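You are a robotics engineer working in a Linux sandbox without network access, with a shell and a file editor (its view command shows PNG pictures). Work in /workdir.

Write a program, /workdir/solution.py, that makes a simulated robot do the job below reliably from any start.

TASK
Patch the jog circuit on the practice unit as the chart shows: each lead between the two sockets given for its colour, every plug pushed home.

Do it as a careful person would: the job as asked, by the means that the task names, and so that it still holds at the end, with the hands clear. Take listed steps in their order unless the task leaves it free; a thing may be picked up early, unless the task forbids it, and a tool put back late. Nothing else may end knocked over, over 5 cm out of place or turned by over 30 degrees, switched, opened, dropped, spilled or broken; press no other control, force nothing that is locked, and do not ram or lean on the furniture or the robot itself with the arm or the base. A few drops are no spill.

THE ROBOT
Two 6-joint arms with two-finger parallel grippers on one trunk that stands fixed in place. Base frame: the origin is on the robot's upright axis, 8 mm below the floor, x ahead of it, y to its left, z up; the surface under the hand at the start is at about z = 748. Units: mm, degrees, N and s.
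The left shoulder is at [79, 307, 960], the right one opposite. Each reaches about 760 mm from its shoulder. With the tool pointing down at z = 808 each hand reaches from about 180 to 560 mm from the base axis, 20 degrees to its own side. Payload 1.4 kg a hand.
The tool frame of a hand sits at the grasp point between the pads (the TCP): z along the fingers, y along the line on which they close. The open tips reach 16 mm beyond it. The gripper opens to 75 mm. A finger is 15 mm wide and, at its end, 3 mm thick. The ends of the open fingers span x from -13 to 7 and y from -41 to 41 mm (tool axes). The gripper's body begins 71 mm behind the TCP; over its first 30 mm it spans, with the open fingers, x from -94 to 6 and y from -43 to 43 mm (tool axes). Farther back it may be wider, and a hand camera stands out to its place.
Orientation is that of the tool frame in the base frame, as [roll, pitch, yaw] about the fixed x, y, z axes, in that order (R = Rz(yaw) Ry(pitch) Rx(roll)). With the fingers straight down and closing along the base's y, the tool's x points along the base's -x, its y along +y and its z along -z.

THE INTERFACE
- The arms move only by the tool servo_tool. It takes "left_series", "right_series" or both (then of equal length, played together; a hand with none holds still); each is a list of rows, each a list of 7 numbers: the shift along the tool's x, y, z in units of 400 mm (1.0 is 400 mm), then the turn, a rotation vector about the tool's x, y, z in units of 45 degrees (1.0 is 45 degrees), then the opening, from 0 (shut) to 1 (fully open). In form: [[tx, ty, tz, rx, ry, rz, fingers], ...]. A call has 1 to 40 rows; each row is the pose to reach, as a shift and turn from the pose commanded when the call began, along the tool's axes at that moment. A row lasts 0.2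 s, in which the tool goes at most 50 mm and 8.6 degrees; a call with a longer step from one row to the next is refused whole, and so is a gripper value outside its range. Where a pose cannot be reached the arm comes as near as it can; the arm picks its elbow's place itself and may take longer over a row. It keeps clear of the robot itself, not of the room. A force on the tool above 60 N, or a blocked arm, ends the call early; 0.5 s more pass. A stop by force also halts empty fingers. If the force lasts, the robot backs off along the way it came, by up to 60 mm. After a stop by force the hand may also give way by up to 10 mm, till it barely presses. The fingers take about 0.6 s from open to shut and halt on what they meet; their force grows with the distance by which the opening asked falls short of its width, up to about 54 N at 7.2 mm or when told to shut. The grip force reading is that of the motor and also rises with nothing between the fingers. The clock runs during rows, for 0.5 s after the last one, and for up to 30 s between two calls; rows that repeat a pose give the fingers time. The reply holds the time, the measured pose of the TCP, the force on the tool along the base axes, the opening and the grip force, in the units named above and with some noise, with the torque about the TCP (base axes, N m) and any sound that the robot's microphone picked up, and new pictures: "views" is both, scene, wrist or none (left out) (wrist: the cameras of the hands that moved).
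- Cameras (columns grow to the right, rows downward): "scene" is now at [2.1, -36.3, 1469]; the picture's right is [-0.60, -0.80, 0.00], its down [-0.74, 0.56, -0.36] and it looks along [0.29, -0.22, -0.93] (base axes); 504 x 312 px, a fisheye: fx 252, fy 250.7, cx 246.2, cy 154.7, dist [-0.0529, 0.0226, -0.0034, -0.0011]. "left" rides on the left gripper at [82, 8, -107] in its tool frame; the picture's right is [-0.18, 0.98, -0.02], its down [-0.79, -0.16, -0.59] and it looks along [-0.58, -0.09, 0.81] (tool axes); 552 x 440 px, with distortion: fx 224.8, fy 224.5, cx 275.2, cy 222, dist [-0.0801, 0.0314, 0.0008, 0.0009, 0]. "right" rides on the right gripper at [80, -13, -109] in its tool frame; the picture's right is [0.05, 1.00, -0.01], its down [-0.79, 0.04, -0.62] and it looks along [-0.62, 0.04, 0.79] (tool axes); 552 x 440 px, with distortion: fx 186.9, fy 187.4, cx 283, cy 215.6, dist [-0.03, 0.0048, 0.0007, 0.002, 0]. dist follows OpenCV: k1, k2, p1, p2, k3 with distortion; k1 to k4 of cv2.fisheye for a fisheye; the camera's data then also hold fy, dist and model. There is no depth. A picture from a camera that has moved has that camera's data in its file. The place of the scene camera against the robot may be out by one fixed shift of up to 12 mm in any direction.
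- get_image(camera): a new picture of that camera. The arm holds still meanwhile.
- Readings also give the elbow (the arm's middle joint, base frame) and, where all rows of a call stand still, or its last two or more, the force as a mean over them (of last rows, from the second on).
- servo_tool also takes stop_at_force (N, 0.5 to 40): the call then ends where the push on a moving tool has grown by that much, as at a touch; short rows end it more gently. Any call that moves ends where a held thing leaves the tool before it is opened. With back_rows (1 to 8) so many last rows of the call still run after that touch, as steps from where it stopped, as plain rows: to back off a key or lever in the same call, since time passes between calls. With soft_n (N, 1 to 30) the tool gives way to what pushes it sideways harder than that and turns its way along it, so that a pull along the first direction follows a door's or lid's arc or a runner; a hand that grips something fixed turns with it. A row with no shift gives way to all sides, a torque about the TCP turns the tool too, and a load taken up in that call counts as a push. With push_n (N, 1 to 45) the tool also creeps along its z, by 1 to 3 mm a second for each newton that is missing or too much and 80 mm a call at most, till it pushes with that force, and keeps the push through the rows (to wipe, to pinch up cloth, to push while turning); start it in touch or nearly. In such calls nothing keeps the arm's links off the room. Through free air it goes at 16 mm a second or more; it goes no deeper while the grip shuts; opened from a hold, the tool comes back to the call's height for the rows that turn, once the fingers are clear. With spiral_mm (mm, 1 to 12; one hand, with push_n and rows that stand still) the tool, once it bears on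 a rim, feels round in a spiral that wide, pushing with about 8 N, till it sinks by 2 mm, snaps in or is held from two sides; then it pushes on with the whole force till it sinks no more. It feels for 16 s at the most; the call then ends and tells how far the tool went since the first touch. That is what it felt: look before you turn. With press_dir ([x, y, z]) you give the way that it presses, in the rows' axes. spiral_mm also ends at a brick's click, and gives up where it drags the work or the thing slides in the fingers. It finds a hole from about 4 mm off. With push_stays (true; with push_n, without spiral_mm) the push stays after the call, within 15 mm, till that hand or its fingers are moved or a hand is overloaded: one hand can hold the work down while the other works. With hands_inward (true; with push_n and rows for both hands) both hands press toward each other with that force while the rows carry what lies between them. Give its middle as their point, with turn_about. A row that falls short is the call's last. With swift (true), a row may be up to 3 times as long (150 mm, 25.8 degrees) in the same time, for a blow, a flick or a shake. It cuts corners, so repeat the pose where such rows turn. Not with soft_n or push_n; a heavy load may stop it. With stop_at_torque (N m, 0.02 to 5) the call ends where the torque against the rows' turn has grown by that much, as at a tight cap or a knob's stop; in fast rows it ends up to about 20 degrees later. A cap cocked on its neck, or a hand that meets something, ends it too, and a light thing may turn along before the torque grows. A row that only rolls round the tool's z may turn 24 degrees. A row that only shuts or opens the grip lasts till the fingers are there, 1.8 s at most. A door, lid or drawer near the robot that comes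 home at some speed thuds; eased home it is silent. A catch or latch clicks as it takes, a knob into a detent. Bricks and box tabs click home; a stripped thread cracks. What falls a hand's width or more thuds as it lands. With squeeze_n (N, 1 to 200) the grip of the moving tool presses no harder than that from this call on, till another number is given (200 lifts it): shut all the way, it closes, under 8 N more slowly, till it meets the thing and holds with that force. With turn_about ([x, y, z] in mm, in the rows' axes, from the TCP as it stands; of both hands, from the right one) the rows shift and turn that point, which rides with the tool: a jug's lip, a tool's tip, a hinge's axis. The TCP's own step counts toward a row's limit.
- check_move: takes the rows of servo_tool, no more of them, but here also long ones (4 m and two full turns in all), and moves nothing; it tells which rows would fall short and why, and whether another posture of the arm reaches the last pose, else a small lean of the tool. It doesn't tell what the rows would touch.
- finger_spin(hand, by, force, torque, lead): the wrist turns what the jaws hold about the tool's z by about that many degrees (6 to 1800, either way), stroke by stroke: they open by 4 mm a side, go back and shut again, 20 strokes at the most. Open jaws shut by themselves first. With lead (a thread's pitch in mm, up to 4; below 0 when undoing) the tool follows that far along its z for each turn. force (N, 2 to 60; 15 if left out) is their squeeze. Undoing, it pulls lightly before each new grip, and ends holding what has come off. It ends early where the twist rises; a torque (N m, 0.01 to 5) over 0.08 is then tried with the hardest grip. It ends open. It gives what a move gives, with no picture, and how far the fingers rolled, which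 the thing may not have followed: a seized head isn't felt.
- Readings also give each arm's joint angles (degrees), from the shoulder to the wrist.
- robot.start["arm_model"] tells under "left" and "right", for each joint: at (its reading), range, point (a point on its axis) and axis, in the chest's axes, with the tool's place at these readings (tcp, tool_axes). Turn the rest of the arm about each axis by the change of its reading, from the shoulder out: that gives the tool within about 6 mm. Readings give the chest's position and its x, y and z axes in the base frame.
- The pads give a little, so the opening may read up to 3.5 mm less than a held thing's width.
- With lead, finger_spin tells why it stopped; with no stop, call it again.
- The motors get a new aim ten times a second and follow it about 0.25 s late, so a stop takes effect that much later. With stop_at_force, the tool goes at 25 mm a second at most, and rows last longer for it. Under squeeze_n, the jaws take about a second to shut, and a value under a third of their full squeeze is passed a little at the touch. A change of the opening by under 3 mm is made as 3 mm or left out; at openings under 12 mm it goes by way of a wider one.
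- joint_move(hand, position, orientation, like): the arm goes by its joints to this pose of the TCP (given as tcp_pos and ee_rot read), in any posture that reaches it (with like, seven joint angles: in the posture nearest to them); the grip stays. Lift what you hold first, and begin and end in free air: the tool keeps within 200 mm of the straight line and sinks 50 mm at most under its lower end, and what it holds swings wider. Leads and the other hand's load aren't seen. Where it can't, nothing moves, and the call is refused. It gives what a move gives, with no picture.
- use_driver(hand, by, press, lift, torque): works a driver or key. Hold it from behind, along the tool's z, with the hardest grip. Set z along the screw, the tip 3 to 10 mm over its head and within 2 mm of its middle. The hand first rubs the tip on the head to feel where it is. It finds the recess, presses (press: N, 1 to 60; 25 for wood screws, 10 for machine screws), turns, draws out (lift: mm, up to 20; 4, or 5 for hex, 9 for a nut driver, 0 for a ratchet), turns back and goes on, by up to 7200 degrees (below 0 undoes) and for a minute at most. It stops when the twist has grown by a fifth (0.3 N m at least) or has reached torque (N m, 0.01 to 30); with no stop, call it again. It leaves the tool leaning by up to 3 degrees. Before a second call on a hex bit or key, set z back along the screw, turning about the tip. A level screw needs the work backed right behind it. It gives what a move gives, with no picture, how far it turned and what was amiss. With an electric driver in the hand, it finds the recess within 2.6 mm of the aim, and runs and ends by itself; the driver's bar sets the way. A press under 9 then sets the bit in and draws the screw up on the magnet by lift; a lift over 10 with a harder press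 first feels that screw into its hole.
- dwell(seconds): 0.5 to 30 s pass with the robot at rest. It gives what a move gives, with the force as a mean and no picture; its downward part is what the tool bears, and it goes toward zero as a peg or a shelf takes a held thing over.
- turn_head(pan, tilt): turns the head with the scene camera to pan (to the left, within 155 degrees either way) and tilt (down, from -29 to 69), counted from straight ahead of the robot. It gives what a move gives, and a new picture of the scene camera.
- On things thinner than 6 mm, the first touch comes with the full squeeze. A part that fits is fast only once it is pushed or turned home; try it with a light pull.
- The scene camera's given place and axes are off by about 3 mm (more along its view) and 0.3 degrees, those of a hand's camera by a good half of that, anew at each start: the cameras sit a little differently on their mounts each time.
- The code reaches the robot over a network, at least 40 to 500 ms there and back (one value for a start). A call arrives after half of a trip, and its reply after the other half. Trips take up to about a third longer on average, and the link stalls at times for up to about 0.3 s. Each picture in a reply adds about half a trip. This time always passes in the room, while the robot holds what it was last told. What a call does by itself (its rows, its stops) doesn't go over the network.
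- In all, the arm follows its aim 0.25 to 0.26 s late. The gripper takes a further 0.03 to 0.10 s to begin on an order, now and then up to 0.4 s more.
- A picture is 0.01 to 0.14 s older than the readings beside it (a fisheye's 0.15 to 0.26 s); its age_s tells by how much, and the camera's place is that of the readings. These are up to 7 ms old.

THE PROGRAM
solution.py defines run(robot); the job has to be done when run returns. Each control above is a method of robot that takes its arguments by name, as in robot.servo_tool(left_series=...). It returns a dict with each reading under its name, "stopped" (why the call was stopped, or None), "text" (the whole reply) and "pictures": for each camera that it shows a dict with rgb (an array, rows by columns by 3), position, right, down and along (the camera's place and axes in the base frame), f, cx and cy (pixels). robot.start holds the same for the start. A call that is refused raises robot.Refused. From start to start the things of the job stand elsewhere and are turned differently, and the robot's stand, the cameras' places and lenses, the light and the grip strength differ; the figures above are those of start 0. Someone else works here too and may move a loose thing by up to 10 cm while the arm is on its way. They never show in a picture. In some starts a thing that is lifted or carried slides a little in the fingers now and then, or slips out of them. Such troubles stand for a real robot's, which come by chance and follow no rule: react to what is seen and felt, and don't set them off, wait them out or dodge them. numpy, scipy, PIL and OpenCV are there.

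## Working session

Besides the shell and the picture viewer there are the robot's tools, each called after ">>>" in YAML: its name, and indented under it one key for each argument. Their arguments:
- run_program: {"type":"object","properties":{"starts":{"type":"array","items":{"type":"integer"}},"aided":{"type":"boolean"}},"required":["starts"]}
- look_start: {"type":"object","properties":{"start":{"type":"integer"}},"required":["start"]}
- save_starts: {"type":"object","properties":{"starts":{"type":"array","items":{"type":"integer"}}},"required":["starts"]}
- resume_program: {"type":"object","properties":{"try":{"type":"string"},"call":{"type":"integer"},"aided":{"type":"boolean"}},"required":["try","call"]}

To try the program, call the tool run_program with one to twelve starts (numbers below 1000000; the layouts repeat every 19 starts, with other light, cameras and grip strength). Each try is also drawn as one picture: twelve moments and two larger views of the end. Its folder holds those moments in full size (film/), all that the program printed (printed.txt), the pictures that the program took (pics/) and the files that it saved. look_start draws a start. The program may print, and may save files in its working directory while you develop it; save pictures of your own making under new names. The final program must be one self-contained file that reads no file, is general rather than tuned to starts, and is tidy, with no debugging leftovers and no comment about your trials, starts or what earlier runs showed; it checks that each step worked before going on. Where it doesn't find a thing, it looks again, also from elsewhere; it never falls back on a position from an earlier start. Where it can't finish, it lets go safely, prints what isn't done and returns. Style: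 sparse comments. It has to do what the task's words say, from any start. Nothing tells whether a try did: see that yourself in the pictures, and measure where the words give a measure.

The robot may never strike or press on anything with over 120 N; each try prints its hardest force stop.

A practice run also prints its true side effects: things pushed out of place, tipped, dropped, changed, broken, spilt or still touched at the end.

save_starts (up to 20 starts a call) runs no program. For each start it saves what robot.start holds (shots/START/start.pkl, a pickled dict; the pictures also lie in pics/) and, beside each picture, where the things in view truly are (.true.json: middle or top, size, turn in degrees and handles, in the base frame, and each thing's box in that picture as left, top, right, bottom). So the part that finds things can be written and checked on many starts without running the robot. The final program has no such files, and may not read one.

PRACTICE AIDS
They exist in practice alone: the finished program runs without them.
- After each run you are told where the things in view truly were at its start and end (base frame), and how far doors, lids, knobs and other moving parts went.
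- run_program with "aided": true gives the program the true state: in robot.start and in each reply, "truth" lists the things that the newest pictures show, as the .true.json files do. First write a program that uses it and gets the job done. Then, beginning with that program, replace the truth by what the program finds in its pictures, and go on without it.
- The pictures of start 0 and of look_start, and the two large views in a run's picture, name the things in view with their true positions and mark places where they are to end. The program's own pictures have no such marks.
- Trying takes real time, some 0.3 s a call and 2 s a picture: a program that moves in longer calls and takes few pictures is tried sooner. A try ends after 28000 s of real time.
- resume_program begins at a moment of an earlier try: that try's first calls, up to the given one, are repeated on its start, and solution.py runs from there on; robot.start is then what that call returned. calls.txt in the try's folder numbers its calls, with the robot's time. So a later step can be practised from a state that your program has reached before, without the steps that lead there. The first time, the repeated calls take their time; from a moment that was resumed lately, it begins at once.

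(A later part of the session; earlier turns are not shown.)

```bash
cd /workdir && ls && wc -l src/* && cat src/10_base.py src/15_dev.py
```

```text
ba_poses.pkl
build.py
devtail.py
e1.py
e2.py
e3.py
e4.py
faceT.npy
face_ba.py
lay.py
lettering.txt
lg.py
mont.py
pics
prof.py
runs
shots
sol.py
solution.py
src
start0
t1.py
t10.py
t2.py
t3.py
t4.py
t5.py
t6.py
t7.py
t8.py
t9.py
u.py
v
  167 src/10_base.py
    4 src/15_dev.py
  120 src/20_face.py
  136 src/25_plug.py
   31 src/27_chart.py
  116 src/30_arm.py
  137 src/40_cell.py
  161 src/45_mover.py
  872 total
"""Patch the jog circuit: read the chart, then plug each lead into its two sockets."""
import base64
import itertools
import zlib

import cv2
import numpy as np
from scipy import ndimage
from scipy.optimize import least_squares
from scipy.spatial.transform import Rotation

SIDES = ("left", "right")
HUES = {"red": 355, "yellow": 50, "green": 145, "blue": 222}
UP = np.array([0.0, 0.0, 1.0])

# The unit and the plugs, in lengths where the socket pitch is 40; their true scale is measured.
# Unit frame: origin under the middle of the socket face, x into the unit, y to the left, z up.
SOCKETS = np.array([[0.0, 180 - 40 * k, 54.5] for k in range(10)])
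UNIT_HALF, UNIT_DEPTH, UNIT_HEIGHT = 208.0, 126.0, 96.0
DOT_ROW = 345.0
BARREL_RADIUS, BARREL_HALF, RELIEF_END, PIN_END = 6.35, 18.0, -28.0, 33.5
# The words printed on the face: a 400 x 81 bitmap whose top row is 90.5 above the bench.
LETTERING = (
@LETTERING@
)

# The hand in tool axes; a finger's y counts outward from its pad.
FINGERTIP = np.array([7.0, 0.0, 16.0])
FINGER_PARTS = [
    np.array([[x, y, z] for x, t, z in part for y in (0, t)], float) for part in (
        [(7, 3, 16), (-8, 3, 16), (7, 7, 2), (-21, 7, 2)],
        [(7, 7, 2), (-21, 7, 2), (4, 20, -25), (-45, 20, -25)],
        [(4, 20, -25), (-45, 20, -25), (0, 31, -52), (-94, 31, -52), (0, 31, -71), (-94, 31, -71)])]


class Trouble(Exception):
    """A step did not work out."""


def frame(position=(0, 0, 0), rotation=None):
    T = np.eye(4)
    T[:3, 3] = position
    if rotation is not None:
        T[:3, :3] = rotation
    return T


def turn(vector):
    return cv2.Rodrigues(np.radians(np.asarray(vector, float)))[0]


def turn_vector(rotation):
    return Rotation.from_matrix(rotation).as_rotvec(degrees=True)


def nudge(step):
    return frame(step[:3], turn(step[3:]))


def difference(A, B):
    """The step, in A's axes, that leads from frame A to frame B."""
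    D = np.linalg.inv(A) @ B
    return np.r_[D[:3, 3], turn_vector(D[:3, :3])]


def apply(T, points):
    return np.asarray(points, float) @ T[:3, :3].T + T[:3, 3]


def unapply(T, points):
    return (np.asarray(points, float) - T[:3, 3]) @ T[:3, :3]


def shifted(T, shift):
    return frame(T[:3, 3] + shift, T[:3, :3])


def heading(yaw, pitch=0.0):
    """Axes whose x points along the given yaw, raised by pitch."""
    return turn([0, 0, yaw]) @ turn([0, -pitch, 0])


def hand_axes(yaw, tilt):
    """Fingers down, swung forward by tilt; the camera trails behind the yaw direction."""
    return heading(yaw, tilt) @ np.diag([-1.0, 1.0, -1.0])


def yaw_of(vector):
    return float(np.degrees(np.arctan2(vector[1], vector[0])))


def wrap(angle):
    return (angle + 180) % 360 - 180


def corners(low, high):
    return np.array(list(itertools.product(*zip(low, high))), float)


def disc(radius):
    return cv2.getStructuringElement(cv2.MORPH_ELLIPSE, (2 * int(radius) + 1,) * 2)


def skin(parts):
    """Points spread along the edges and diagonals of convex parts."""
    points = np.concatenate([np.linspace(a, b, 5) for part in parts for a, b in itertools.combinations(part, 2)])
    return np.unique(points.round(1), axis=0)


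FINGER_SKIN, HAND_SKIN = skin(FINGER_PARTS), skin([corners([-94, -45, -101], [6, 45, -71])])


def finger_parts(width):
    return [(part + [0, width / 2, 0]) * [1, side, 1] for part in FINGER_PARTS for side in (-1, 1)]


class View:
    """A picture with its lens and its pose."""

    def __init__(self, picture):
        self.rgb = np.asarray(picture["rgb"], np.float32)
        self.grey = self.rgb.mean(-1)
        u, _, v = np.linalg.svd(np.array([picture["right"], picture["down"], picture["along"]], float).T)
        self.pose = frame(picture["position"], u @ v)
        self.focal = np.array([picture["f"], picture.get("fy", picture["f"])], float)
        self.centre = np.array([picture["cx"], picture["cy"]], float)
        self.dist = np.r_[picture.get("dist", []), np.zeros(5)][:5]
        self.fisheye = picture.get("model") == "fisheye"
        self.clear = np.zeros(self.grey.shape, np.uint8)
        self.clear[2:-2, 2:-2] = 1

    def lens(self, points):
        x, y, z = np.moveaxis(points, -1, 0)
        d = self.dist
        if self.fisheye:
            r = np.hypot(x, y) + 1e-9
            t = np.arctan2(r, z)
            k = t * np.polyval([d[3], d[2], d[1], d[0], 1], t * t) / r
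            return np.stack([x * k, y * k], -1) * self.focal + self.centre
        z = np.maximum(z, 1e-3)
        x, y = x / z, y / z
        r = x * x + y * y
        k = 1 + d[0] * r + d[1] * r * r + d[4] * r ** 3
        bent = np.stack([x * k + 2 * d[2] * x * y + d[3] * (r + 2 * x * x),
                         y * k + 2 * d[3] * x * y + d[2] * (r + 2 * y * y)], -1)
        valid = (r < 4.5) & (1 + 3 * d[0] * r + 5 * d[1] * r * r > 0.2)
        return np.where(valid[..., None], bent * self.focal + self.centre, -999.0)

    def pixels(self, points):
        return self.lens(unapply(self.pose, points))

    def sample(self, points, *images):
        """The given images at the places where a grid of base points appears."""
        at = self.pixels(points).astype(np.float32)
        return [cv2.remap(image, at, None, cv2.INTER_LINEAR) for image in images]

    def cover(self, solids, margin=0):
        """The pixels on which the given convex solids appear."""
        mask = np.zeros(self.grey.shape, np.uint8)
        for solid in solids:
            at = self.pixels(solid)
            at = at[at[:, 0] > -900]
            if len(at) > 2:
                cv2.fillConvexPoly(mask, cv2.convexHull((at * 8).astype(np.int32)), 1, shift=3)
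        return cv2.dilate(mask, disc(margin)) > 0


NOW = [0, 0, None]  # DEV
np.set_printoptions(precision=1, suppress=True, linewidth=200)  # DEV
def dbg(*a):  # DEV
    print('[%d %.0fs]' % (NOW[0], NOW[1]), *[round(float(x), 2) if isinstance(x, (float, np.floating)) else x for x in a])  # DEV
```

```bash
cd /workdir && cat src/20_face.py src/25_plug.py
```

```text
class Face:
    """Finds a camera's pose from the sockets and words on the unit's face."""
    MARGIN = 50

    def __init__(self):
        m = self.MARGIN
        words = np.unpackbits(np.frombuffer(zlib.decompress(base64.b64decode(LETTERING)), np.uint8))
        y, z = np.meshgrid(199.5 + m - np.arange(400 + 2 * m), 90.5 + m - np.arange(81 + 2 * m))
        self.grid = np.stack([0 * y, y, z], -1)
        reach = np.min([np.hypot(y - s[1], z - s[2]) for s in SOCKETS], 0)
        ink = np.pad(words.reshape(81, 400), m) + np.clip(9.8 - reach, 0, 1)
        self.image = (1 - 0.8 * ink).astype(np.float32)
        self.patches = [(m + top, m + bottom, m + 40 * k + inset, m + 40 * k + 40 - inset)
                        for top, bottom, inset in ((1, 22, 4), (23, 50, 6), (59, 81, 1)) for k in range(10)]

    def flatten(self, view, camera):
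        """The picture laid onto the face, for a camera pose in the unit's frame and lengths."""
        at = view.lens(unapply(camera, self.grid)).astype(np.float32)
        return (cv2.remap(view.grey, at, None, cv2.INTER_CUBIC),
                cv2.remap(view.clear, at, None, cv2.INTER_NEAREST), at)

    def blurred(self, at, top, bottom, left, right):
        row, col = (top + bottom) // 2, (left + right) // 2
        steps = np.array([at[row, col + 1] - at[row, col], at[row + 1, col] - at[row, col]])
        spread = np.clip(0.7 * np.linalg.norm(np.linalg.pinv(steps), axis=0), 0.5, 6)
        piece = cv2.GaussianBlur(self.image[top - 12:bottom + 12, left - 12:right + 12], (0, 0),
                                 sigmaX=float(spread[0]), sigmaY=float(spread[1]))
        return piece[12:-12, 12:-12]

    def slide(self, view, camera, reach):
        """Shifts the camera along the face to where the whole print fits best."""
        m = self.MARGIN
        flat, clear, at = self.flatten(view, camera)
        paper = cv2.blur(cv2.morphologyEx(cv2.blur(flat, (3, 3)), cv2.MORPH_CLOSE, disc(12)), (5, 5))
        ink = np.clip(flat / (paper + 2), 0.3, 1)
        weight = clear.astype(np.float32)
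        ink = (ink - cv2.blur(ink * weight, (25, 25)) / (cv2.blur(weight, (25, 25)) + 1e-3)) * weight
        model = cv2.GaussianBlur(self.image, (0, 0), 3.0 if view.fisheye else 1.5)
        model = (model - cv2.blur(model, (25, 25)))[m:-m, m:-m]
        edge = m - reach
        match = cv2.matchTemplate(cv2.GaussianBlur(ink, (0, 0), 1.2)[edge:-edge, edge:-edge], model,
                                  cv2.TM_CCORR_NORMED)
        _, score, _, (col, row) = cv2.minMaxLoc(np.nan_to_num(match))
        return shifted(camera, [0, col - reach, row - reach]), score

    def matches(self, view, camera, reach):
        flat, clear, at = self.flatten(view, camera)
        points, seen = [], []
        for top, bottom, left, right in self.patches:
            free = np.flatnonzero(clear[top:bottom, left:right].all(0))
            if len(free) < 20 or free[-1] - free[0] >= len(free):
                continue
            left, right = left + free[0], left + free[-1] + 1
            match = cv2.matchTemplate(flat[top - reach:bottom + reach, left - reach:right + reach],
                                      self.blurred(at, top, bottom, left, right), cv2.TM_CCOEFF_NORMED)
            _, score, _, (col, row) = cv2.minMaxLoc(match)
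            if score < 0.78 or min(row, col) == 0 or max(row, col) == 2 * reach:
                continue
            fine = [(a - c) / (2 * (a + c - 2 * b) - 1e-9)
                    for a, b, c in (match[row, col - 1:col + 2], match[row - 1:row + 2, col])]
            point = self.grid[(top + bottom) // 2, (left + right) // 2]
            points.append(point - [0.4 * (abs(point[2] - SOCKETS[0, 2]) < 5), 0, 0])
            seen.append(point - [0, col + fine[0] - reach, row + fine[1] - reach])
        points, seen = np.reshape(points, (-1, 3)), np.reshape(seen, (-1, 3))
        return points, view.lens(unapply(camera, seen))

    def locate(self, view, camera, reach):
        """The refined camera pose and its covariance, or None if too little of the face shows."""
        if camera[0, 3] > -40:
            return None
        if reach:
            camera, _ = self.slide(view, camera, reach)
        loose = np.array([15, 15, 15, 4, 4, 4])
        for patch_reach in (7, 4, 2):
            points, seen = self.matches(view, camera, patch_reach)
            if len(points) < 6:
                return None

            def misfit(step):
                return np.r_[(view.lens(unapply(camera @ nudge(step), points)) - seen).ravel() / 0.2, step / loose]

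            fit = least_squares(misfit, np.zeros(6), loss="soft_l1", x_scale=loose)
            fit = least_squares(misfit, fit.x, loss="cauchy", f_scale=2, x_scale=loose)
            camera = camera @ nudge(fit.x)
        good = np.hypot(*fit.fun[:-6].reshape(-1, 2).T) < 4
        words = abs(points[:, 2] - SOCKETS[0, 2]) > 5
        if good.sum() < 6 or good.mean() < 0.6 or (good & words).sum() < 4:
            return None
        self.last = (int(good.sum()), len(good), float(np.sqrt(np.mean(fit.fun[:-6] ** 2)) * .2))  # DEV
        return camera, np.linalg.inv(fit.jac.T @ fit.jac + np.diag(1.0 / loose ** 2))

    def search(self, view, bench):
        """A score, and the unit's frame and scale, from its row of sockets in a head picture."""
        x, y = np.meshgrid(np.arange(60.0, 860, 2), np.arange(-840.0, 840, 2), indexing="ij")
        grey, = view.sample(np.stack([x, y, 0 * x + bench + SOCKETS[0, 2]], -1), view.grey)
        dark = cv2.GaussianBlur(np.log(grey + 20), (0, 0), 7) - cv2.GaussianBlur(np.log(grey + 20), (0, 0), 2)
        spots = np.argwhere((dark == ndimage.maximum_filter(dark, 5)) & (dark > 0.05))
        rows = (spots[:, None] - spots[None]) * 2
        length = np.linalg.norm(rows, axis=-1)
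        first, last = np.nonzero((length > 295) & (length < 410) & (rows[..., 1] > 0))
        if not len(first):
            return 0.0, None
        along = np.linspace(spots[first], spots[last], 19).round().astype(int)
        beat = dark[along[..., 0], along[..., 1]]
        beat = np.sort(np.minimum(beat[:-1:2], beat[2::2]) - beat[1::2], 0)[1:7].mean(0)
        best = (0.0, None)
        for k in np.argsort(-beat)[:25]:
            middle = (spots[first[k]] + spots[last[k]]) + [x[0, 0], y[0, 0]]
            scale = length[first[k], last[k]] / 360
            unit = frame([*middle, bench], heading(yaw_of(rows[first[k], last[k]]) - 90))
            camera = np.linalg.inv(unit) @ view.pose
            camera[:3, 3] /= scale
            if camera[0, 3] < -150:
                slid, score = self.slide(view, camera, 48)
                if score > best[0]:
                    best = (score, (unit @ frame([0, (camera - slid)[1, 3] * scale, 0]), scale))
        dbg('search score', best[0])  # DEV
        return best


def outline_distance(outline, pixels):
    """Signed distance of pixels from the convex hull of some picture points."""
    hull = outline[cv2.convexHull(outline.astype(np.float32), returnPoints=False).ravel()]
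    edges = np.roll(hull, -1, 0) - hull
    normals = edges[:, ::-1] * [1, -1] / (np.linalg.norm(edges, axis=1, keepdims=True) + 1e-9)
    return (pixels @ normals.T - (hull * normals).sum(1)).max(1)


def soft_inside(distance, blur):
    return 1 / (1 + np.exp(np.clip(distance / blur, -30, 30)))


def fingertip_offset(view, tool, width, side):
    """How many pixels a fingertip lies from where it is expected, or None if it isn't seen cleanly."""
    wedge = np.array([[7, .3, 16], [7, 2.9, 16], [-8, .3, 16], [7, 7, -6], [-29, 0, -6], [-29, 7, -6]])
    outline = view.pixels(apply(tool, (wedge + [0, width / 2, 0]) * [1, side, 1]))
    guess = np.array([0, 0, 1.5])
    for reach in (12, 8):
        cols, rows = np.meshgrid(np.arange(-reach, reach + 1), np.arange(3 - reach, reach + 1))
        pixels = np.c_[cols.ravel(), rows.ravel()] + (outline[:2].mean(0) + guess[:2]).round().astype(int)
        grey = view.grey[pixels[:, 1], pixels[:, 0]]
        grey = (grey - grey.mean()) / (grey.std() + 1)

        def misfit(x):
            dark = soft_inside(outline_distance(outline + x[:2], pixels), x[2])
            return grey + (dark - dark.mean()) / (dark.std() + 1e-6)

        fit = least_squares(misfit, guess, bounds=([-10, -10, 0.3], [10, 10, 2]))
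        guess = fit.x
    return guess[:2] if fit.fun.std() < 0.25 else None


def ring(x, radius):
    angles = np.linspace(0, 2 * np.pi, 16, endpoint=False)
    return np.c_[np.full(16, x), radius * np.cos(angles), radius * np.sin(angles)]


# Plug frame: origin in the middle of the barrel, x toward the pin.
BARREL = np.r_[ring(BARREL_HALF, BARREL_RADIUS), ring(-11, BARREL_RADIUS + 0.2), ring(-BARREL_HALF, 5.6)]
RELIEF = np.r_[ring(0, 4.5), ring(-BARREL_HALF, 3.8), ring(RELIEF_END, 2.5)]
CORD = np.r_[ring(0, 1.8), ring(RELIEF_END - 22, 1.8)]


def colour_maps(view, bench_colour):
    """For each lead colour, how much of it each pixel has beyond the bench's own colour."""
    relative = (view.rgb + 6) / (bench_colour + 6).astype(np.float32)
    hue, saturation, _ = np.moveaxis(cv2.cvtColor(cv2.GaussianBlur(relative, (0, 0), 0.7), cv2.COLOR_RGB2HSV), -1, 0)
    strength = np.ptp(relative, axis=-1) / np.sqrt(relative.max(-1) + 0.1)
    maps = {}
    for colour, centre in HUES.items():
        gate = np.clip(((34 if colour in ("red", "yellow") else 44) - abs(wrap(hue - centre))) / 10, 0, 1)
        vivid = cv2.dilate(((gate > 0.5) & (saturation > 0.38)).astype(np.uint8), disc(2))
        maps[colour] = strength * gate * np.maximum(vivid, np.clip((saturation - 0.15) / 0.25, 0, 1))
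    return maps


class Outline:
    """Compares a plug pose with the coloured pixels around it in one picture."""

    def __init__(self, view, colour, plug, scale, margin=5.0):
        self.view, self.scale = view, scale
        solids = [apply(plug, part * scale) for part in (BARREL, RELIEF)]
        self.zoom = view.focal[0] / max(unapply(view.pose, plug[:3, 3])[2], 40)
        near = view.cover(solids, max(3, margin * self.zoom))
        rows, cols = np.nonzero(near & (view.open > 0))
        self.pixels = np.c_[cols, rows].astype(float)
        self.visible = len(rows) / max(near.sum(), 1) * (view.pixels(solids[0]).min() > 0)
        amount = view.colours[colour][rows, cols]
        self.level = max(np.percentile(amount, 85), 0.25) if len(rows) else 1
        self.seen = np.clip((amount / self.level - 0.15) / 0.7, 0, 1)

    def drawn(self, plug, blur=0.45):
        return soft_inside(np.min([outline_distance(self.view.pixels(apply(plug, part * self.scale)), self.pixels)
                                   for part in (BARREL, RELIEF, CORD)], 0), blur)

    def misfit(self, plug, blur=0.45):
        return self.drawn(plug, blur) - self.seen

    def overlap(self, plug):
        drawn = self.drawn(plug)
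        return np.minimum(drawn, self.seen).sum() / max(np.maximum(drawn, self.seen).sum(), 1)


def moved_plug(plug, step):
    """The plug shifted along its own axes, then turned by a yaw and a pitch."""
    return plug @ frame(step[:3], heading(step[3], step[4]))


def fit_plug(views, colour, plug, scale, doubt):
    """Fits a plug to the pictures, each of its five freedoms held by its doubt; gives pose and overlap."""
    step, doubt = np.zeros(5), np.array(doubt, float)
    for margin, blur in ((7, 1.2), (4, 0.45)):
        outlines = [Outline(view, colour, moved_plug(plug, step), scale, margin) for view in views]
        outlines = [outline for outline in outlines if len(outline.seen) > 40]
        if not outlines:
            return plug, 0.0

        def misfit(x):
            return np.concatenate([*(o.misfit(moved_plug(plug, x), blur) / 0.6 for o in outlines), x / doubt])

        step = least_squares(misfit, step, x_scale=[1, 1, 1, 3, 3], max_nfev=15, ftol=1e-4).x
    return moved_plug(plug, step), min(o.overlap(moved_plug(plug, step)) for o in outlines)


def plug_kernel(yaw, scale):
    x, y = np.meshgrid(np.arange(-48.0, 49, 2), np.arange(-48.0, 49, 2), indexing="ij")
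    along, across, _ = np.moveaxis(np.stack([x, y, 0 * x], -1) @ heading(yaw) / scale, -1, 0)
    zones = [(1.0, (abs(along) < 16) & (abs(across) < 5.5)),
             (-0.9, (abs(along) < 26) & (abs(abs(across) - 17) < 4)),
             (-0.4, (abs(along - 36) < 6) & (abs(across) < 7)),
             (-0.3, (abs(along + 38) < 8) & (abs(abs(across) - 9) < 3)),
             (0.3, (abs(along + 33) < 9) & (abs(across) < 2.5))]
    return sum(weight * zone / zone.sum() for weight, zone in zones).astype(np.float32)


def find_plugs(view, colour, centre, reach, scale):
    """The plugs of one colour that lie at the height of a point and near it, with how well each fits."""
    x, y = np.meshgrid(np.arange(-reach, reach, 2.0), np.arange(-reach, reach, 2.0), indexing="ij")
    grid = centre + np.stack([x, y, 0 * x], -1)
    amount, = view.sample(grid, np.clip(view.colours[colour] * view.open / 0.25 - 0.4, 0, 1).astype(np.float32))
    yaws = np.arange(0, 360, 15)
    scores = np.array([cv2.filter2D(amount, -1, plug_kernel(yaw, scale)) for yaw in yaws])
    rays = view.pose[:3, 3] - grid
    best = scores.max(0) * (rays[..., 2] > 0.4 * np.linalg.norm(rays, axis=-1))
    peaks = np.argwhere((best == ndimage.maximum_filter(best, 13)) & (best > 0.5))
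    found = []
    for i, j in sorted(peaks, key=lambda peak: -best[tuple(peak)])[:5]:
        fits = [fit_plug([view], colour, frame(grid[i, j], heading(yaws[scores[:, i, j].argmax()] + flip)), scale,
                         [10, 10, 0.1, 20, 0.3]) for flip in (0, 180)]
        plug, overlap = max(fits, key=lambda fit: fit[1])
        view.note = getattr(view, 'note', []) + [(plug, best[i, j], fits[0][1], fits[1][1])]  # DEV
        if overlap > 0.55 and all(np.linalg.norm((plug - other)[:3, 3]) > 11 for other, _ in found):
            found.append((plug, overlap))
    return sorted(found, key=lambda fit: -fit[1])
```

```bash
cd /workdir && cat src/30_arm.py src/40_cell.py
```

```text
class Arm:
    """One arm's kinematics, and how its true pose differs from its readings."""
    JOINTS = [0, 1, 3, 4, 5, 6]
    # Joint offsets, sag per N m, then shift and turn of the camera on its bracket.
    DOUBT = np.array([1, 1, 1, 2, 2, 2, .001, .12, .12, .8, .8, .001, 2, 2, 2, .2, .2, .2])
    STIFFNESS = np.array([200, 200, 200, 15, 15, 10])

    def __init__(self, side, start):
        self.side = side
        model = start["arm_model"][side]
        chest = frame(start["chest position"], np.array(start["chest axes"], float).T)
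        self.rest = np.array(model["at"])[self.JOINTS]
        self.range = np.array(model["range"])[self.JOINTS]
        self.points = apply(chest, np.array(model["point"])[self.JOINTS])
        axes = np.array(model["axis"])[self.JOINTS] @ chest[:3, :3].T
        self.axes = axes / np.linalg.norm(axes, axis=1, keepdims=True)
        self.tool = chest @ frame(model["tcp"], Rotation.from_matrix(np.array(model["tool_axes"]).T).as_matrix())
        tool, p, axes = self.chain([0, 0, 90, 0, 90, 0])
        wrist = np.r_[p[4, :2], p[5, 2]]
        self.base = np.r_[p[0, :2], p[1, 2]]
        self.wrist = unapply(tool, wrist)
        self.links = [np.linalg.norm(b - a) for a, b in zip([self.base, *p[1:4]], [*p[1:4], wrist])]
        self.crank = np.arctan2(p[3, 2] - p[2, 2], p[3, 0] - p[2, 0])
        self.signs = np.sign([axes[0, 2], axes[4, 2], axes[5, 0]])
        self.errors = np.zeros(len(self.DOUBT))
        self.take_readings(start)
        self.command = self.read
        self.opening = self.width
        self.bracket = np.linalg.inv(self.read) @ View(start["pictures"][side]).pose

    def take_readings(self, reply):
        rotation = Rotation.from_euler("xyz", reply[self.side + "_ee_rot"], degrees=True).as_matrix()
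        self.read = frame(reply[self.side + "_tcp_pos"], rotation)
        self.width = reply[self.side + "_grip_width"]
        self.force = np.array(reply.get(self.side + "_mean force", reply[self.side + "_contact_force"]), float)

    def chain(self, angles):
        """The tool frame, and a point on and the direction of each joint's axis."""
        T, points, axes = np.eye(4), [], []
        for point, axis, angle in zip(self.points, self.axes, np.asarray(angles) - self.rest):
            points.append(apply(T, point))
            axes.append(T[:3, :3] @ axis)
            R = turn(axis * angle)
            T = T @ frame(point - R @ point, R)
        return T @ self.tool, np.array(points), np.array(axes)

    def solve(self, T):
        offset, upper, fore, hand = self.links
        wrist = apply(T, self.wrist) - self.base
        swing = np.arctan2(wrist[1], wrist[0])
        x, _, z = (turn([0, 0, -np.degrees(swing)]) @ T[:3, :3]).T
        dip = np.arctan2(-z[2], z[0])
        out = np.hypot(wrist[0], wrist[1]) - offset - hand * np.cos(dip)
        high = wrist[2] + hand * np.sin(dip)
        bend = np.arccos(np.clip((out ** 2 + high ** 2 - upper ** 2 - fore ** 2) / (2 * upper * fore), -1, 1))
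        lean = np.arctan2(out, high) - np.arctan2(fore * np.sin(bend), upper + fore * np.cos(bend))
        elbow = bend + self.crank
        unrolled = -np.array([np.sin(dip), 0, np.cos(dip)])
        roll = np.arctan2(np.linalg.det([unrolled, x, z]), unrolled @ x)
        return np.degrees([self.signs[0] * swing, lean, elbow, dip - lean - elbow + np.pi / 2,
                           np.pi / 2 + self.signs[1] * np.arcsin(np.clip(z[1], -1, 1)), self.signs[2] * roll])

    def leeway(self, T):
        """How many degrees the tightest joint has left at this pose."""
        angles = self.solve(T)
        return min((angles - self.range[:, 0]).min(), (self.range[:, 1] - angles).min(), angles[2] - 25)

    def slack(self, angles, errors):
        tool, p, axes = self.chain(angles)
        centres = np.array([p[1], (p[1] + p[2]) / 2, (p[2] + p[3]) / 2, (p[3] + p[4]) / 2, p[5],
                            apply(tool, [-40, 0, -70])])
        weights = np.array([0, 14, 10, 4.5, 4, 7]) / 1000
        levers = np.array([weights[i:] @ (centres[i:] - p[i]) for i in range(6)])
        return errors[:6] + errors[6:12] * (levers[:, 0] * axes[:, 1] - levers[:, 1] * axes[:, 0])

    def true(self, read, errors=None):
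        angles = self.solve(read)
        moved = self.chain(angles + self.slack(angles, self.errors if errors is None else errors))[0]
        return read @ np.linalg.inv(self.chain(angles)[0]) @ moved

    def reading_for(self, T):
        read = T
        for _ in range(3):
            read = read @ np.linalg.inv(self.true(read)) @ T
        return read

    def loaded(self, read, point, force):
        """The command under which the soft joints stay at a pose while a point of the tool exerts a force."""
        angles = self.solve(read)
        tool, p, axes = self.chain(angles)
        torques = (axes * np.cross(apply(tool, point) - p, force)).sum(1) / 1000
        return read @ np.linalg.inv(tool) @ self.chain(angles + np.degrees(torques / self.STIFFNESS))[0]

    def between(self, A, B):
        """Poses from A to B: the hand goes straight and turns the way its joints can."""
        a, b = self.solve(A), self.solve(B)
        count = int(max(np.linalg.norm((B - A)[:3, 3]) / 25, abs(b - a).max() / 7)) + 1
        poses = [frame((A + (B - A) * k / count)[:3, 3], self.chain(a + (b - a) * k / count)[0][:3, :3])
                 for k in range(1, count)]
        return [*poses, B]

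    def balls(self, T, opening):
        """Centres and radii of balls that stand for the forearm, the wrist, the camera and the hand."""
        _, p, _ = self.chain(self.solve(T))
        camera = apply(self.bracket, [0, 0, -12])
        hand = np.r_[np.linspace([-44, 0, -105], self.wrist, 3), np.linspace(camera, [10, 0, -85], 4), HAND_SKIN,
                     FINGER_SKIN + [0, opening / 2, 0], (FINGER_SKIN + [0, opening / 2, 0]) * [1, -1, 1]]
        motor = p[4] + 0.8 * (p[4] - apply(T, self.wrist))
        centres = np.r_[np.linspace(p[2], p[3], 5), [motor], apply(T, hand)]
        return centres, np.pad([45, 38, 38, 38, 45, 40, 36, 36, 42, 28, 8, 8, 8], (0, len(centres) - 13))

    def mount(self, errors=None):
        errors = self.errors if errors is None else errors
        return frame(self.bracket[:3, 3] + errors[12:15], turn(errors[15:18]) @ self.bracket[:3, :3])


class Cell:
    """Keeps the unit's place and the arms' errors up to date from the hands' pictures."""
    UNIT_DOUBT = np.array([20, 20, 14, 2.5, 0.035])

    def __init__(self, robot):
        self.robot = robot
        self.face = Face()
        self.arms = {side: Arm(side, robot.start) for side in SIDES}
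        self.state = np.r_[0, 0, 742, 0, 1, np.zeros(2 * len(Arm.DOUBT))]
        self.doubt = np.diag(np.r_[self.UNIT_DOUBT, Arm.DOUBT, Arm.DOUBT] ** 2)
        self.slots = {side: 5 + k * len(Arm.DOUBT) + np.arange(len(Arm.DOUBT)) for k, side in enumerate(SIDES)}
        self.tip_sightings = dict.fromkeys(SIDES, 0)
        self.bench_colour = {}
        self.dice = np.random.default_rng(0)

    @property
    def unit(self):
        return frame(self.state[:3], heading(self.state[3]))

    @property
    def bench(self):
        return self.state[2]

    @property
    def yaw(self):
        return self.state[3]

    @property
    def scale(self):
        return self.state[4]

    def linearise(self, arm, misfit):
        base = misfit(self.state)
        slope = np.zeros((len(base), len(self.state)))
        for i in [*range(5), *self.slots[arm.side]]:
            slope[:, i] = (misfit(self.state + 1e-3 * (np.arange(len(self.state)) == i)) - base) / 1e-3
        return base, slope

    def learn(self, arm, misfit, noise, limit):
        """One Kalman step toward misfit(state) = 0, unless that is more surprising than the limit."""
        base, slope = self.linearise(arm, misfit)
        weight = np.linalg.inv(slope @ self.doubt @ slope.T + noise)
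        self.last_surprise = (base, base @ weight @ base)  # DEV
        if base @ weight @ base > limit:
            return False
        gain = self.doubt @ slope.T @ weight
        self.state = self.state - gain @ base
        keep = np.eye(len(self.state)) - gain @ slope
        self.doubt = keep @ self.doubt @ keep.T + gain @ noise @ gain.T
        for side, slots in self.slots.items():
            self.arms[side].errors = self.state[slots]
        return True

    def sight_tips(self, arm, view):
        offsets = [fingertip_offset(view, view.tool, arm.width, side) for side in (-1, 1)]
        if any(offset is None for offset in offsets):
            return
        tips = np.array([[7, side * (arm.width / 2 + 1.5), 14] for side in (-1, 1)])
        seen = view.lens(unapply(arm.mount(), tips)) + offsets

        def misfit(state):
            return (view.lens(unapply(arm.mount(state[self.slots[arm.side]]), tips)) - seen).ravel()

        self.tip_sightings[arm.side] += self.learn(arm, misfit, np.eye(4) * 0.4 ** 2, 30)
        dbg('tips', arm.side, arm.width, *self.last_surprise, arm.errors[12:15])  # DEV

    def sight_face(self, arm, view, read):
        """Updates the estimates from the face; gives the camera's pose as the face shows it, or None."""
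        def camera(state):
            errors = state[self.slots[arm.side]]
            T = np.linalg.inv(frame(state[:3], heading(state[3]))) @ arm.true(read, errors) @ arm.mount(errors)
            return frame(T[:3, 3] / state[4], T[:3, :3])

        expected = camera(self.state)
        shown, = view.sample(apply(self.unit, SOCKETS * self.scale)[None], view.clear)
        if expected[0, 3] > -50 or shown.sum() < 2:
            return None
        _, slope = self.linearise(arm, lambda state: difference(expected, camera(state)))
        spread = slope @ self.doubt @ slope.T
        found = self.face.locate(view, expected, 0) if np.trace(spread) < 25 else None
        if found is None:
            steps = self.dice.multivariate_normal(np.zeros(6), spread / 2 + np.diag([16, 16, 16, 1, 1, 1]), 24)
            tries = [self.face.slide(view, expected @ nudge(step), 48) for step in [np.zeros(6), *steps]]
            best, score = max(tries, key=lambda t: t[1])
            found = self.face.locate(view, best, 0) if score > 0.3 else None
        if found is None:
            return None
        seen, noise = found
        play = np.diag([0.7, 0.7, 0.7, 0.25, 0.25, 0.25]) ** 2

        def misfit(state):
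            return difference(seen, camera(state))

        if not self.learn(arm, misfit, noise + play, 45):
            dbg('SURPRISE', *self.last_surprise, self.face.last)  # DEV
            if np.trace(noise[:3, :3]) > 9:
                return None
            self.doubt[[0, 1, 3], [0, 1, 3]] += [100, 100, 9]
            self.learn(arm, misfit, noise + 4 * play, np.inf)
        dbg('face', arm.side, self.face.last[:2], *self.last_surprise, self.state[:4], 1000 * self.scale)  # DEV
        pull = noise @ np.linalg.inv(noise + 4 * play) @ misfit(self.state)
        seen = seen @ nudge(pull)
        return self.unit @ frame(seen[:3, 3] * self.scale, seen[:3, :3])

    def look(self, arm, reply=None):
        """A picture from a hand, placed as exactly as what it shows allows."""
        if reply is None or arm.side not in reply["pictures"]:
            reply = self.robot.get_image(camera=arm.side)
        view = View(reply["pictures"][arm.side])
        read = view.read = view.pose @ np.linalg.inv(arm.bracket)

        def place(tool):
            view.tool, view.pose = tool, tool @ arm.mount()

        place(arm.true(read))
        if self.tip_sightings[arm.side] < 6 and arm.opening > 25:
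            self.sight_tips(arm, view)
            place(arm.true(read))
        hand = [apply(view.tool, part) for part in (*finger_parts(arm.width), corners([-98, -45, -95], [4, 45, -56]))]
        view.open = view.clear * ~view.cover(hand)
        view.clear = view.clear * ~view.cover(hand, 2)
        self.tint(view, arm.side)
        view.clear[cv2.dilate((np.max(list(view.colours.values()), 0) > 0.3).astype(np.uint8), disc(1)) > 0] = 0
        seen = self.sight_face(arm, view, read)
        view.anchored = seen is not None
        place(seen @ np.linalg.inv(arm.mount()) if view.anchored else arm.true(read))
        view.drift = view.tool @ np.linalg.inv(arm.true(read))
        return view

    def tint(self, view, camera):
        x, y = np.meshgrid(np.arange(-110.0, -15, 4), np.arange(-220.0, 220, 4))
        rgb, clear = view.sample(apply(self.unit, np.stack([x, y, 0 * x], -1)), view.rgb, view.clear)
        if clear.mean() > 0.25:
            self.bench_colour[camera] = np.median(rgb[clear > 0], 0)
        view.colours = colour_maps(view, self.bench_colour.get(camera, np.percentile(view.rgb, 75, axis=(0, 1))))
```

```bash
cd /workdir && cat src/45_mover.py; cat build.py devtail.py lg.py
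```

```text
class Mover(Cell):
    """Moves the hands about the bench without touching what stands there."""

    def __init__(self, robot):
        super().__init__(robot)
        self.chart = None
        self.filled = {}
        self.parked = set()

    def call(self, name, **arguments):
        reply = getattr(self.robot, name)(**arguments)
        for arm in self.arms.values():
            arm.take_readings(reply)
        return reply

    def play(self, arm, poses, views):
        rows = [[*(difference(arm.command, pose) / [400, 400, 400, 45, 45, 45]).tolist(), arm.opening / 75]
                for pose in poses]
        reply = self.call("servo_tool", **{arm.side + "_series": rows}, views=views)
        reply["short"] = bool(reply["stopped"]) or "out of reach" in reply["text"]
        arm.command = arm.read if reply["short"] else poses[-1]
        extra = [l for l in reply['text'].split('\n') if not l.startswith(('left_', 'right_', 'chest', 'head', 'time', 'stops so')) and 'joints allow' not in l]  # DEV
        if extra: dbg('REPLY', extra)  # DEV
        return reply

    def command(self, arm, targets, speed, rest=0, views="none"):
        """Sends the hand through poses given as its readings would show them."""
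        poses = [arm.command]
        for target in targets:
            start = poses[-1]
            step = difference(start, target)
            count = int(max(np.linalg.norm(step[:3]) / (speed / 5), np.linalg.norm(step[3:]) / 7.4)) + 1
            poses += [start @ nudge(step * k / count) for k in range(1, count + 1)]
        poses = poses[1:] + poses[-1:] * rest
        while True:
            count = next((k for k, pose in enumerate(poses)
                          if k == 40 or np.linalg.norm(difference(arm.command, pose)[3:]) > 100), len(poses))
            reply = self.play(arm, poses[:count], views if count == len(poses) else "none")
            poses = poses[count:]
            if not poses or reply["short"]:
                return reply

    def move(self, arm, *targets, speed=200, rest=0, views="none"):
        """Takes the hand through the given true poses."""
        reply = self.command(arm, [arm.reading_for(target) for target in targets], speed, rest, views)
        if reply["short"]:
            raise Trouble("the %s hand did not get where it should" % arm.side)
        return reply

    def grip(self, arm, opening, views="none"):
        arm.opening = opening
        return self.play(arm, [arm.command] * 2, views)

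    def obstacles(self, filled=None, cords=True):
        """Boxes to keep clear of, each as a frame with its low and high corner."""
        unit, s = self.unit, self.scale
        boxes = [(np.eye(4), [-100, -410, 860], [165, 410, 900]),
                 (unit, [0, -UNIT_HALF * s, -50], np.array([UNIT_DEPTH, UNIT_HALF, UNIT_HEIGHT]) * s),
                 (unit, np.array([38, -180, 0]) * s, np.array([110, 135, 128]) * s),
                 (unit, [150, -320, -50], [450, 320, 290]) if self.chart is None else self.chart]
        for k in self.filled if filled is None else filled:
            socket = unit @ frame(SOCKETS[k] * s)
            boxes.append((socket, [-46 * s, -6, -6], [0, 6, 6]))
            if cords:
                boxes.append((socket @ frame([-46 * s, 0, 0], heading(0, 12)), [-90, -2, -2], [0, 2, 2]))
        return boxes

    def clearance(self, arm, T, opening, boxes, load=None):
        centres, radii = arm.balls(T, opening)
        gaps = [(centres[:, 2] - radii)[radii > 0].min() - self.bench - 12]
        if load is not None:
            centres, radii = np.r_[centres, apply(T, load)], np.r_[radii, np.full(len(load), 3)]
        for box, low, high in boxes:
            beyond = np.maximum(low - unapply(box, centres), unapply(box, centres) - high)
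            gaps.append((np.linalg.norm(beyond.clip(0), axis=1) + beyond.max(1).clip(None, 0) - radii).min())
        return min(gaps)

    def route(self, arm, goal, load=None):
        """The lowest way to the goal that keeps clear of things."""
        start, boxes, opening = arm.true(arm.command), self.obstacles(), max(arm.opening, arm.width)
        ends = [(T[:3, 3], self.clearance(arm, T, opening, boxes, load) - 1) for T in (start, goal)]

        def room(T):
            wanted = min(22, *(gap + 0.15 * max(np.linalg.norm(T[:3, 3] - end) - 60, 0) for end, gap in ends))
            return min(self.clearance(arm, T, opening, boxes, load) - wanted, 5 * (arm.leeway(T) - 1))

        def over(T, height, back, tilt):
            angles = arm.solve(T)
            easy = hand_axes(yaw_of(T[:3, 1]) - 90, 10) if tilt else T[:3, :3]
            high = T[:3, 3] + UP * max(0, self.bench + height - T[2, 3])
            return frame(high - back * heading(angles[0] * arm.signs[0])[:, 0], easy)

        best = (-12, None)
        for tilt, back, height in itertools.product((False, True), (0, 40, -40), (0, 100, 130, 175, 230, 300)):
            stops = [start, over(start, height, 0, False), over(start, height, back, tilt),
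                     over(goal, height, back, tilt), over(goal, height, 0, False), goal]
            if tilt:
                stops[1], stops[4] = over(start, min(height, 70), 0, False), over(goal, min(height, 70), 0, False)
            poses = [T for a, b in zip(stops, stops[1:]) if not np.allclose(a, b) for T in arm.between(a, b)]
            worst = 0
            for T in poses[:-1]:
                worst = min(worst, room(T))
                if worst < best[0]:
                    break
            if worst == 0:
                return poses or [goal]
            if worst > best[0]:
                best = (worst, poses)
        dbg('ROUTE tight', best[0])  # DEV
        if best[1] is None:
            raise Trouble("the %s hand has no clear way" % arm.side)
        return best[1]

    def home(self, arm):
        sign = np.sign(arm.base[1])
        return frame([*(arm.base[:2] + [170, 170 * sign]), self.bench + 260], hand_axes(45 * sign, 10))

    def park(self, arm):
        if arm.side not in self.parked:
            self.move(arm, *self.route(arm, self.home(arm)), speed=240)
            self.parked.add(arm.side)

    def travel(self, arm, goal, load=None):
        """Takes one hand to the goal with the other out of its way, and looks from there."""
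        for other in self.arms.values():
            if other is not arm:
                self.park(other)
        self.parked.discard(arm.side)
        return self.look(arm, self.move(arm, *self.route(arm, goal, load), rest=1, views="wrist"))

    def vantage(self, point, distance, tilts, yaw=0, arms=None):
        """The handiest arm and pose whose camera shows a point of the unit's frame beside the fingers."""
        point, boxes, best = apply(self.unit, point), self.obstacles(), (np.inf, None, None)
        for arm, tilt, swing, far in itertools.product(arms or self.arms.values(), tilts,
                                                       (0, -20, 20, -45, 45, -75, 75), (1, 1.25)):
            cost = abs(swing) + abs(tilt - tilts[0]) + 100 * far + 35 * (arm.side in self.parked)
            T = frame(point, hand_axes(self.yaw + yaw + swing, tilt)) @ frame(
                -apply(arm.bracket, np.array([0, -0.35, 0.94]) * distance * far))
            if cost < best[0] and arm.leeway(T) > 8 and self.clearance(arm, T, 40, boxes) > 30:
                best = (cost, arm, T)
        if best[1] is None:
            raise Trouble("no hand can look there")
        return best[1:]

    def head_view(self, pan, tilt):
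        self.call("turn_head", pan=pan, tilt=tilt)
        return View(self.robot.get_image(camera="scene")["pictures"]["scene"])

    def find_unit(self):
        best = (0.6, None)
        for pan, tilt in ((0, 52), (35, 52), (-35, 52), (15, 62), (-15, 42), (65, 55), (-65, 55)):
            best = max(best, self.face.search(self.head_view(pan, tilt), self.bench), key=lambda found: found[0])
            if best[0] > 0.8:
                break
        if best[1] is None:
            raise Trouble("the practice unit was not found")
        unit, scale = best[1]
        self.state[:5] = [*unit[:3, 3], yaw_of(unit[:3, 0]), scale]
        dbg('unit', self.state[:4], self.scale)  # DEV


import glob,sys,re
mode=sys.argv[1] if len(sys.argv)>1 else 'dev'
s=''.join(open(f).read() for f in sorted(glob.glob('src/[0-9]*.py'))).replace('@LETTERING@',open('lettering.txt').read())
open('sol.py','w').write(s)
if mode=='final': s=''.join(l for l in s.splitlines(True) if not l.rstrip().endswith('# DEV')).rstrip()+'\n'
elif mode=='lib': sys.exit()
else:
    if mode!='dev': s+=open(mode).read()
    s+=open('devtail.py').read()
open('solution.py','w').write(s)


_run = run
def run(robot):
    import pickle, traceback
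    log = [('start', {}, robot.start)]
    class R:
        start = robot.start
        Refused = robot.Refused
        def __getattr__(self, name):
            def call(**kw):
                r = getattr(robot, name)(**kw)
                log.append((name, kw, r)); NOW[0] = len(log) - 1; NOW[1] = r.get('time', NOW[1]); NOW[2] = r.get('truth') or NOW[2]
                return r
            return call
    try:
        _run(R())
    except Exception:
        traceback.print_exc(); print(traceback.format_exc())
    finally:
        out = []
        for n, kw, r in log:
            r = dict(r); r['pictures'] = {k: dict(p, rgb=cv2.imencode('.png', np.asarray(p['rgb']))[1]) for k, p in r.get('pictures', {}).items()}
            out.append((n, kw, r))
        pickle.dump(out, open('log.pkl', 'wb'))
import pickle,cv2,glob,numpy as np
def load(run):
    run,_,st=str(run).partition('/')
    d=glob.glob(f'/workdir/runs/{int(run):03d}_start{st or "*"}')[0]
    log=pickle.load(open(d+'/log.pkl','rb'))
    return log
def pic(log,i,cam=None):
    p=log[i][2]['pictures']; p=p[cam] if cam else list(p.values())[0]
    return dict(p,rgb=cv2.imdecode(p['rgb'],cv2.IMREAD_COLOR))
def reply(log,i):
    r=dict(log[i][2]); r['pictures']={k:pic(log,i,k) for k in r['pictures']}; return r
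def things(log,name,upto=None):
    d={}
    for n,kw,r in log[:upto]:
        for t in r.get('truth') or []:
            if t['name']==name: d[tuple(t['centre'])]=t
    return list(d.values())
def save(name,ims,cols):
    h=max(i.shape[0] for i in ims); w=max(i.shape[1] for i in ims)
    rows=(len(ims)+cols-1)//cols
    out=np.zeros((h*rows,w*cols,3),np.uint8)
    for k,i in enumerate(ims):
        i=np.clip(i,0,255).astype(np.uint8)
        if i.ndim==2: i=np.dstack([i]*3)
        out[k//cols*h:k//cols*h+i.shape[0],k%cols*w:k%cols*w+i.shape[1]]=i
    cv2.imwrite(name,out[...,::-1])
if __name__=='__main__':
    import sys
    log=load(sys.argv[1]); ims=[]; ids=[]
    for a in sys.argv[3:]:
        if '-' in a: ids+=range(int(a.split('-')[0]),int(a.split('-')[1])+1)
        else: ids.append(int(a))
    for i in ids:
        if i>=len(log): break
        for cam in log[i][2]['pictures']:
            im=pic(log,i,cam)['rgb']
            if cam!='scene': im=im[::-1,::-1].copy()
            cv2.putText(im,f'{i} {cam}',(5,20),0,0.7,(255,0,255),2); ims.append(im)
    cols=int(sys.argv[2])
    if cols>3: ims=[cv2.resize(i,None,fx=3/cols,fy=3/cols,interpolation=cv2.INTER_AREA) for i in ims]
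    save('/workdir/v/m.png',ims,cols)
```

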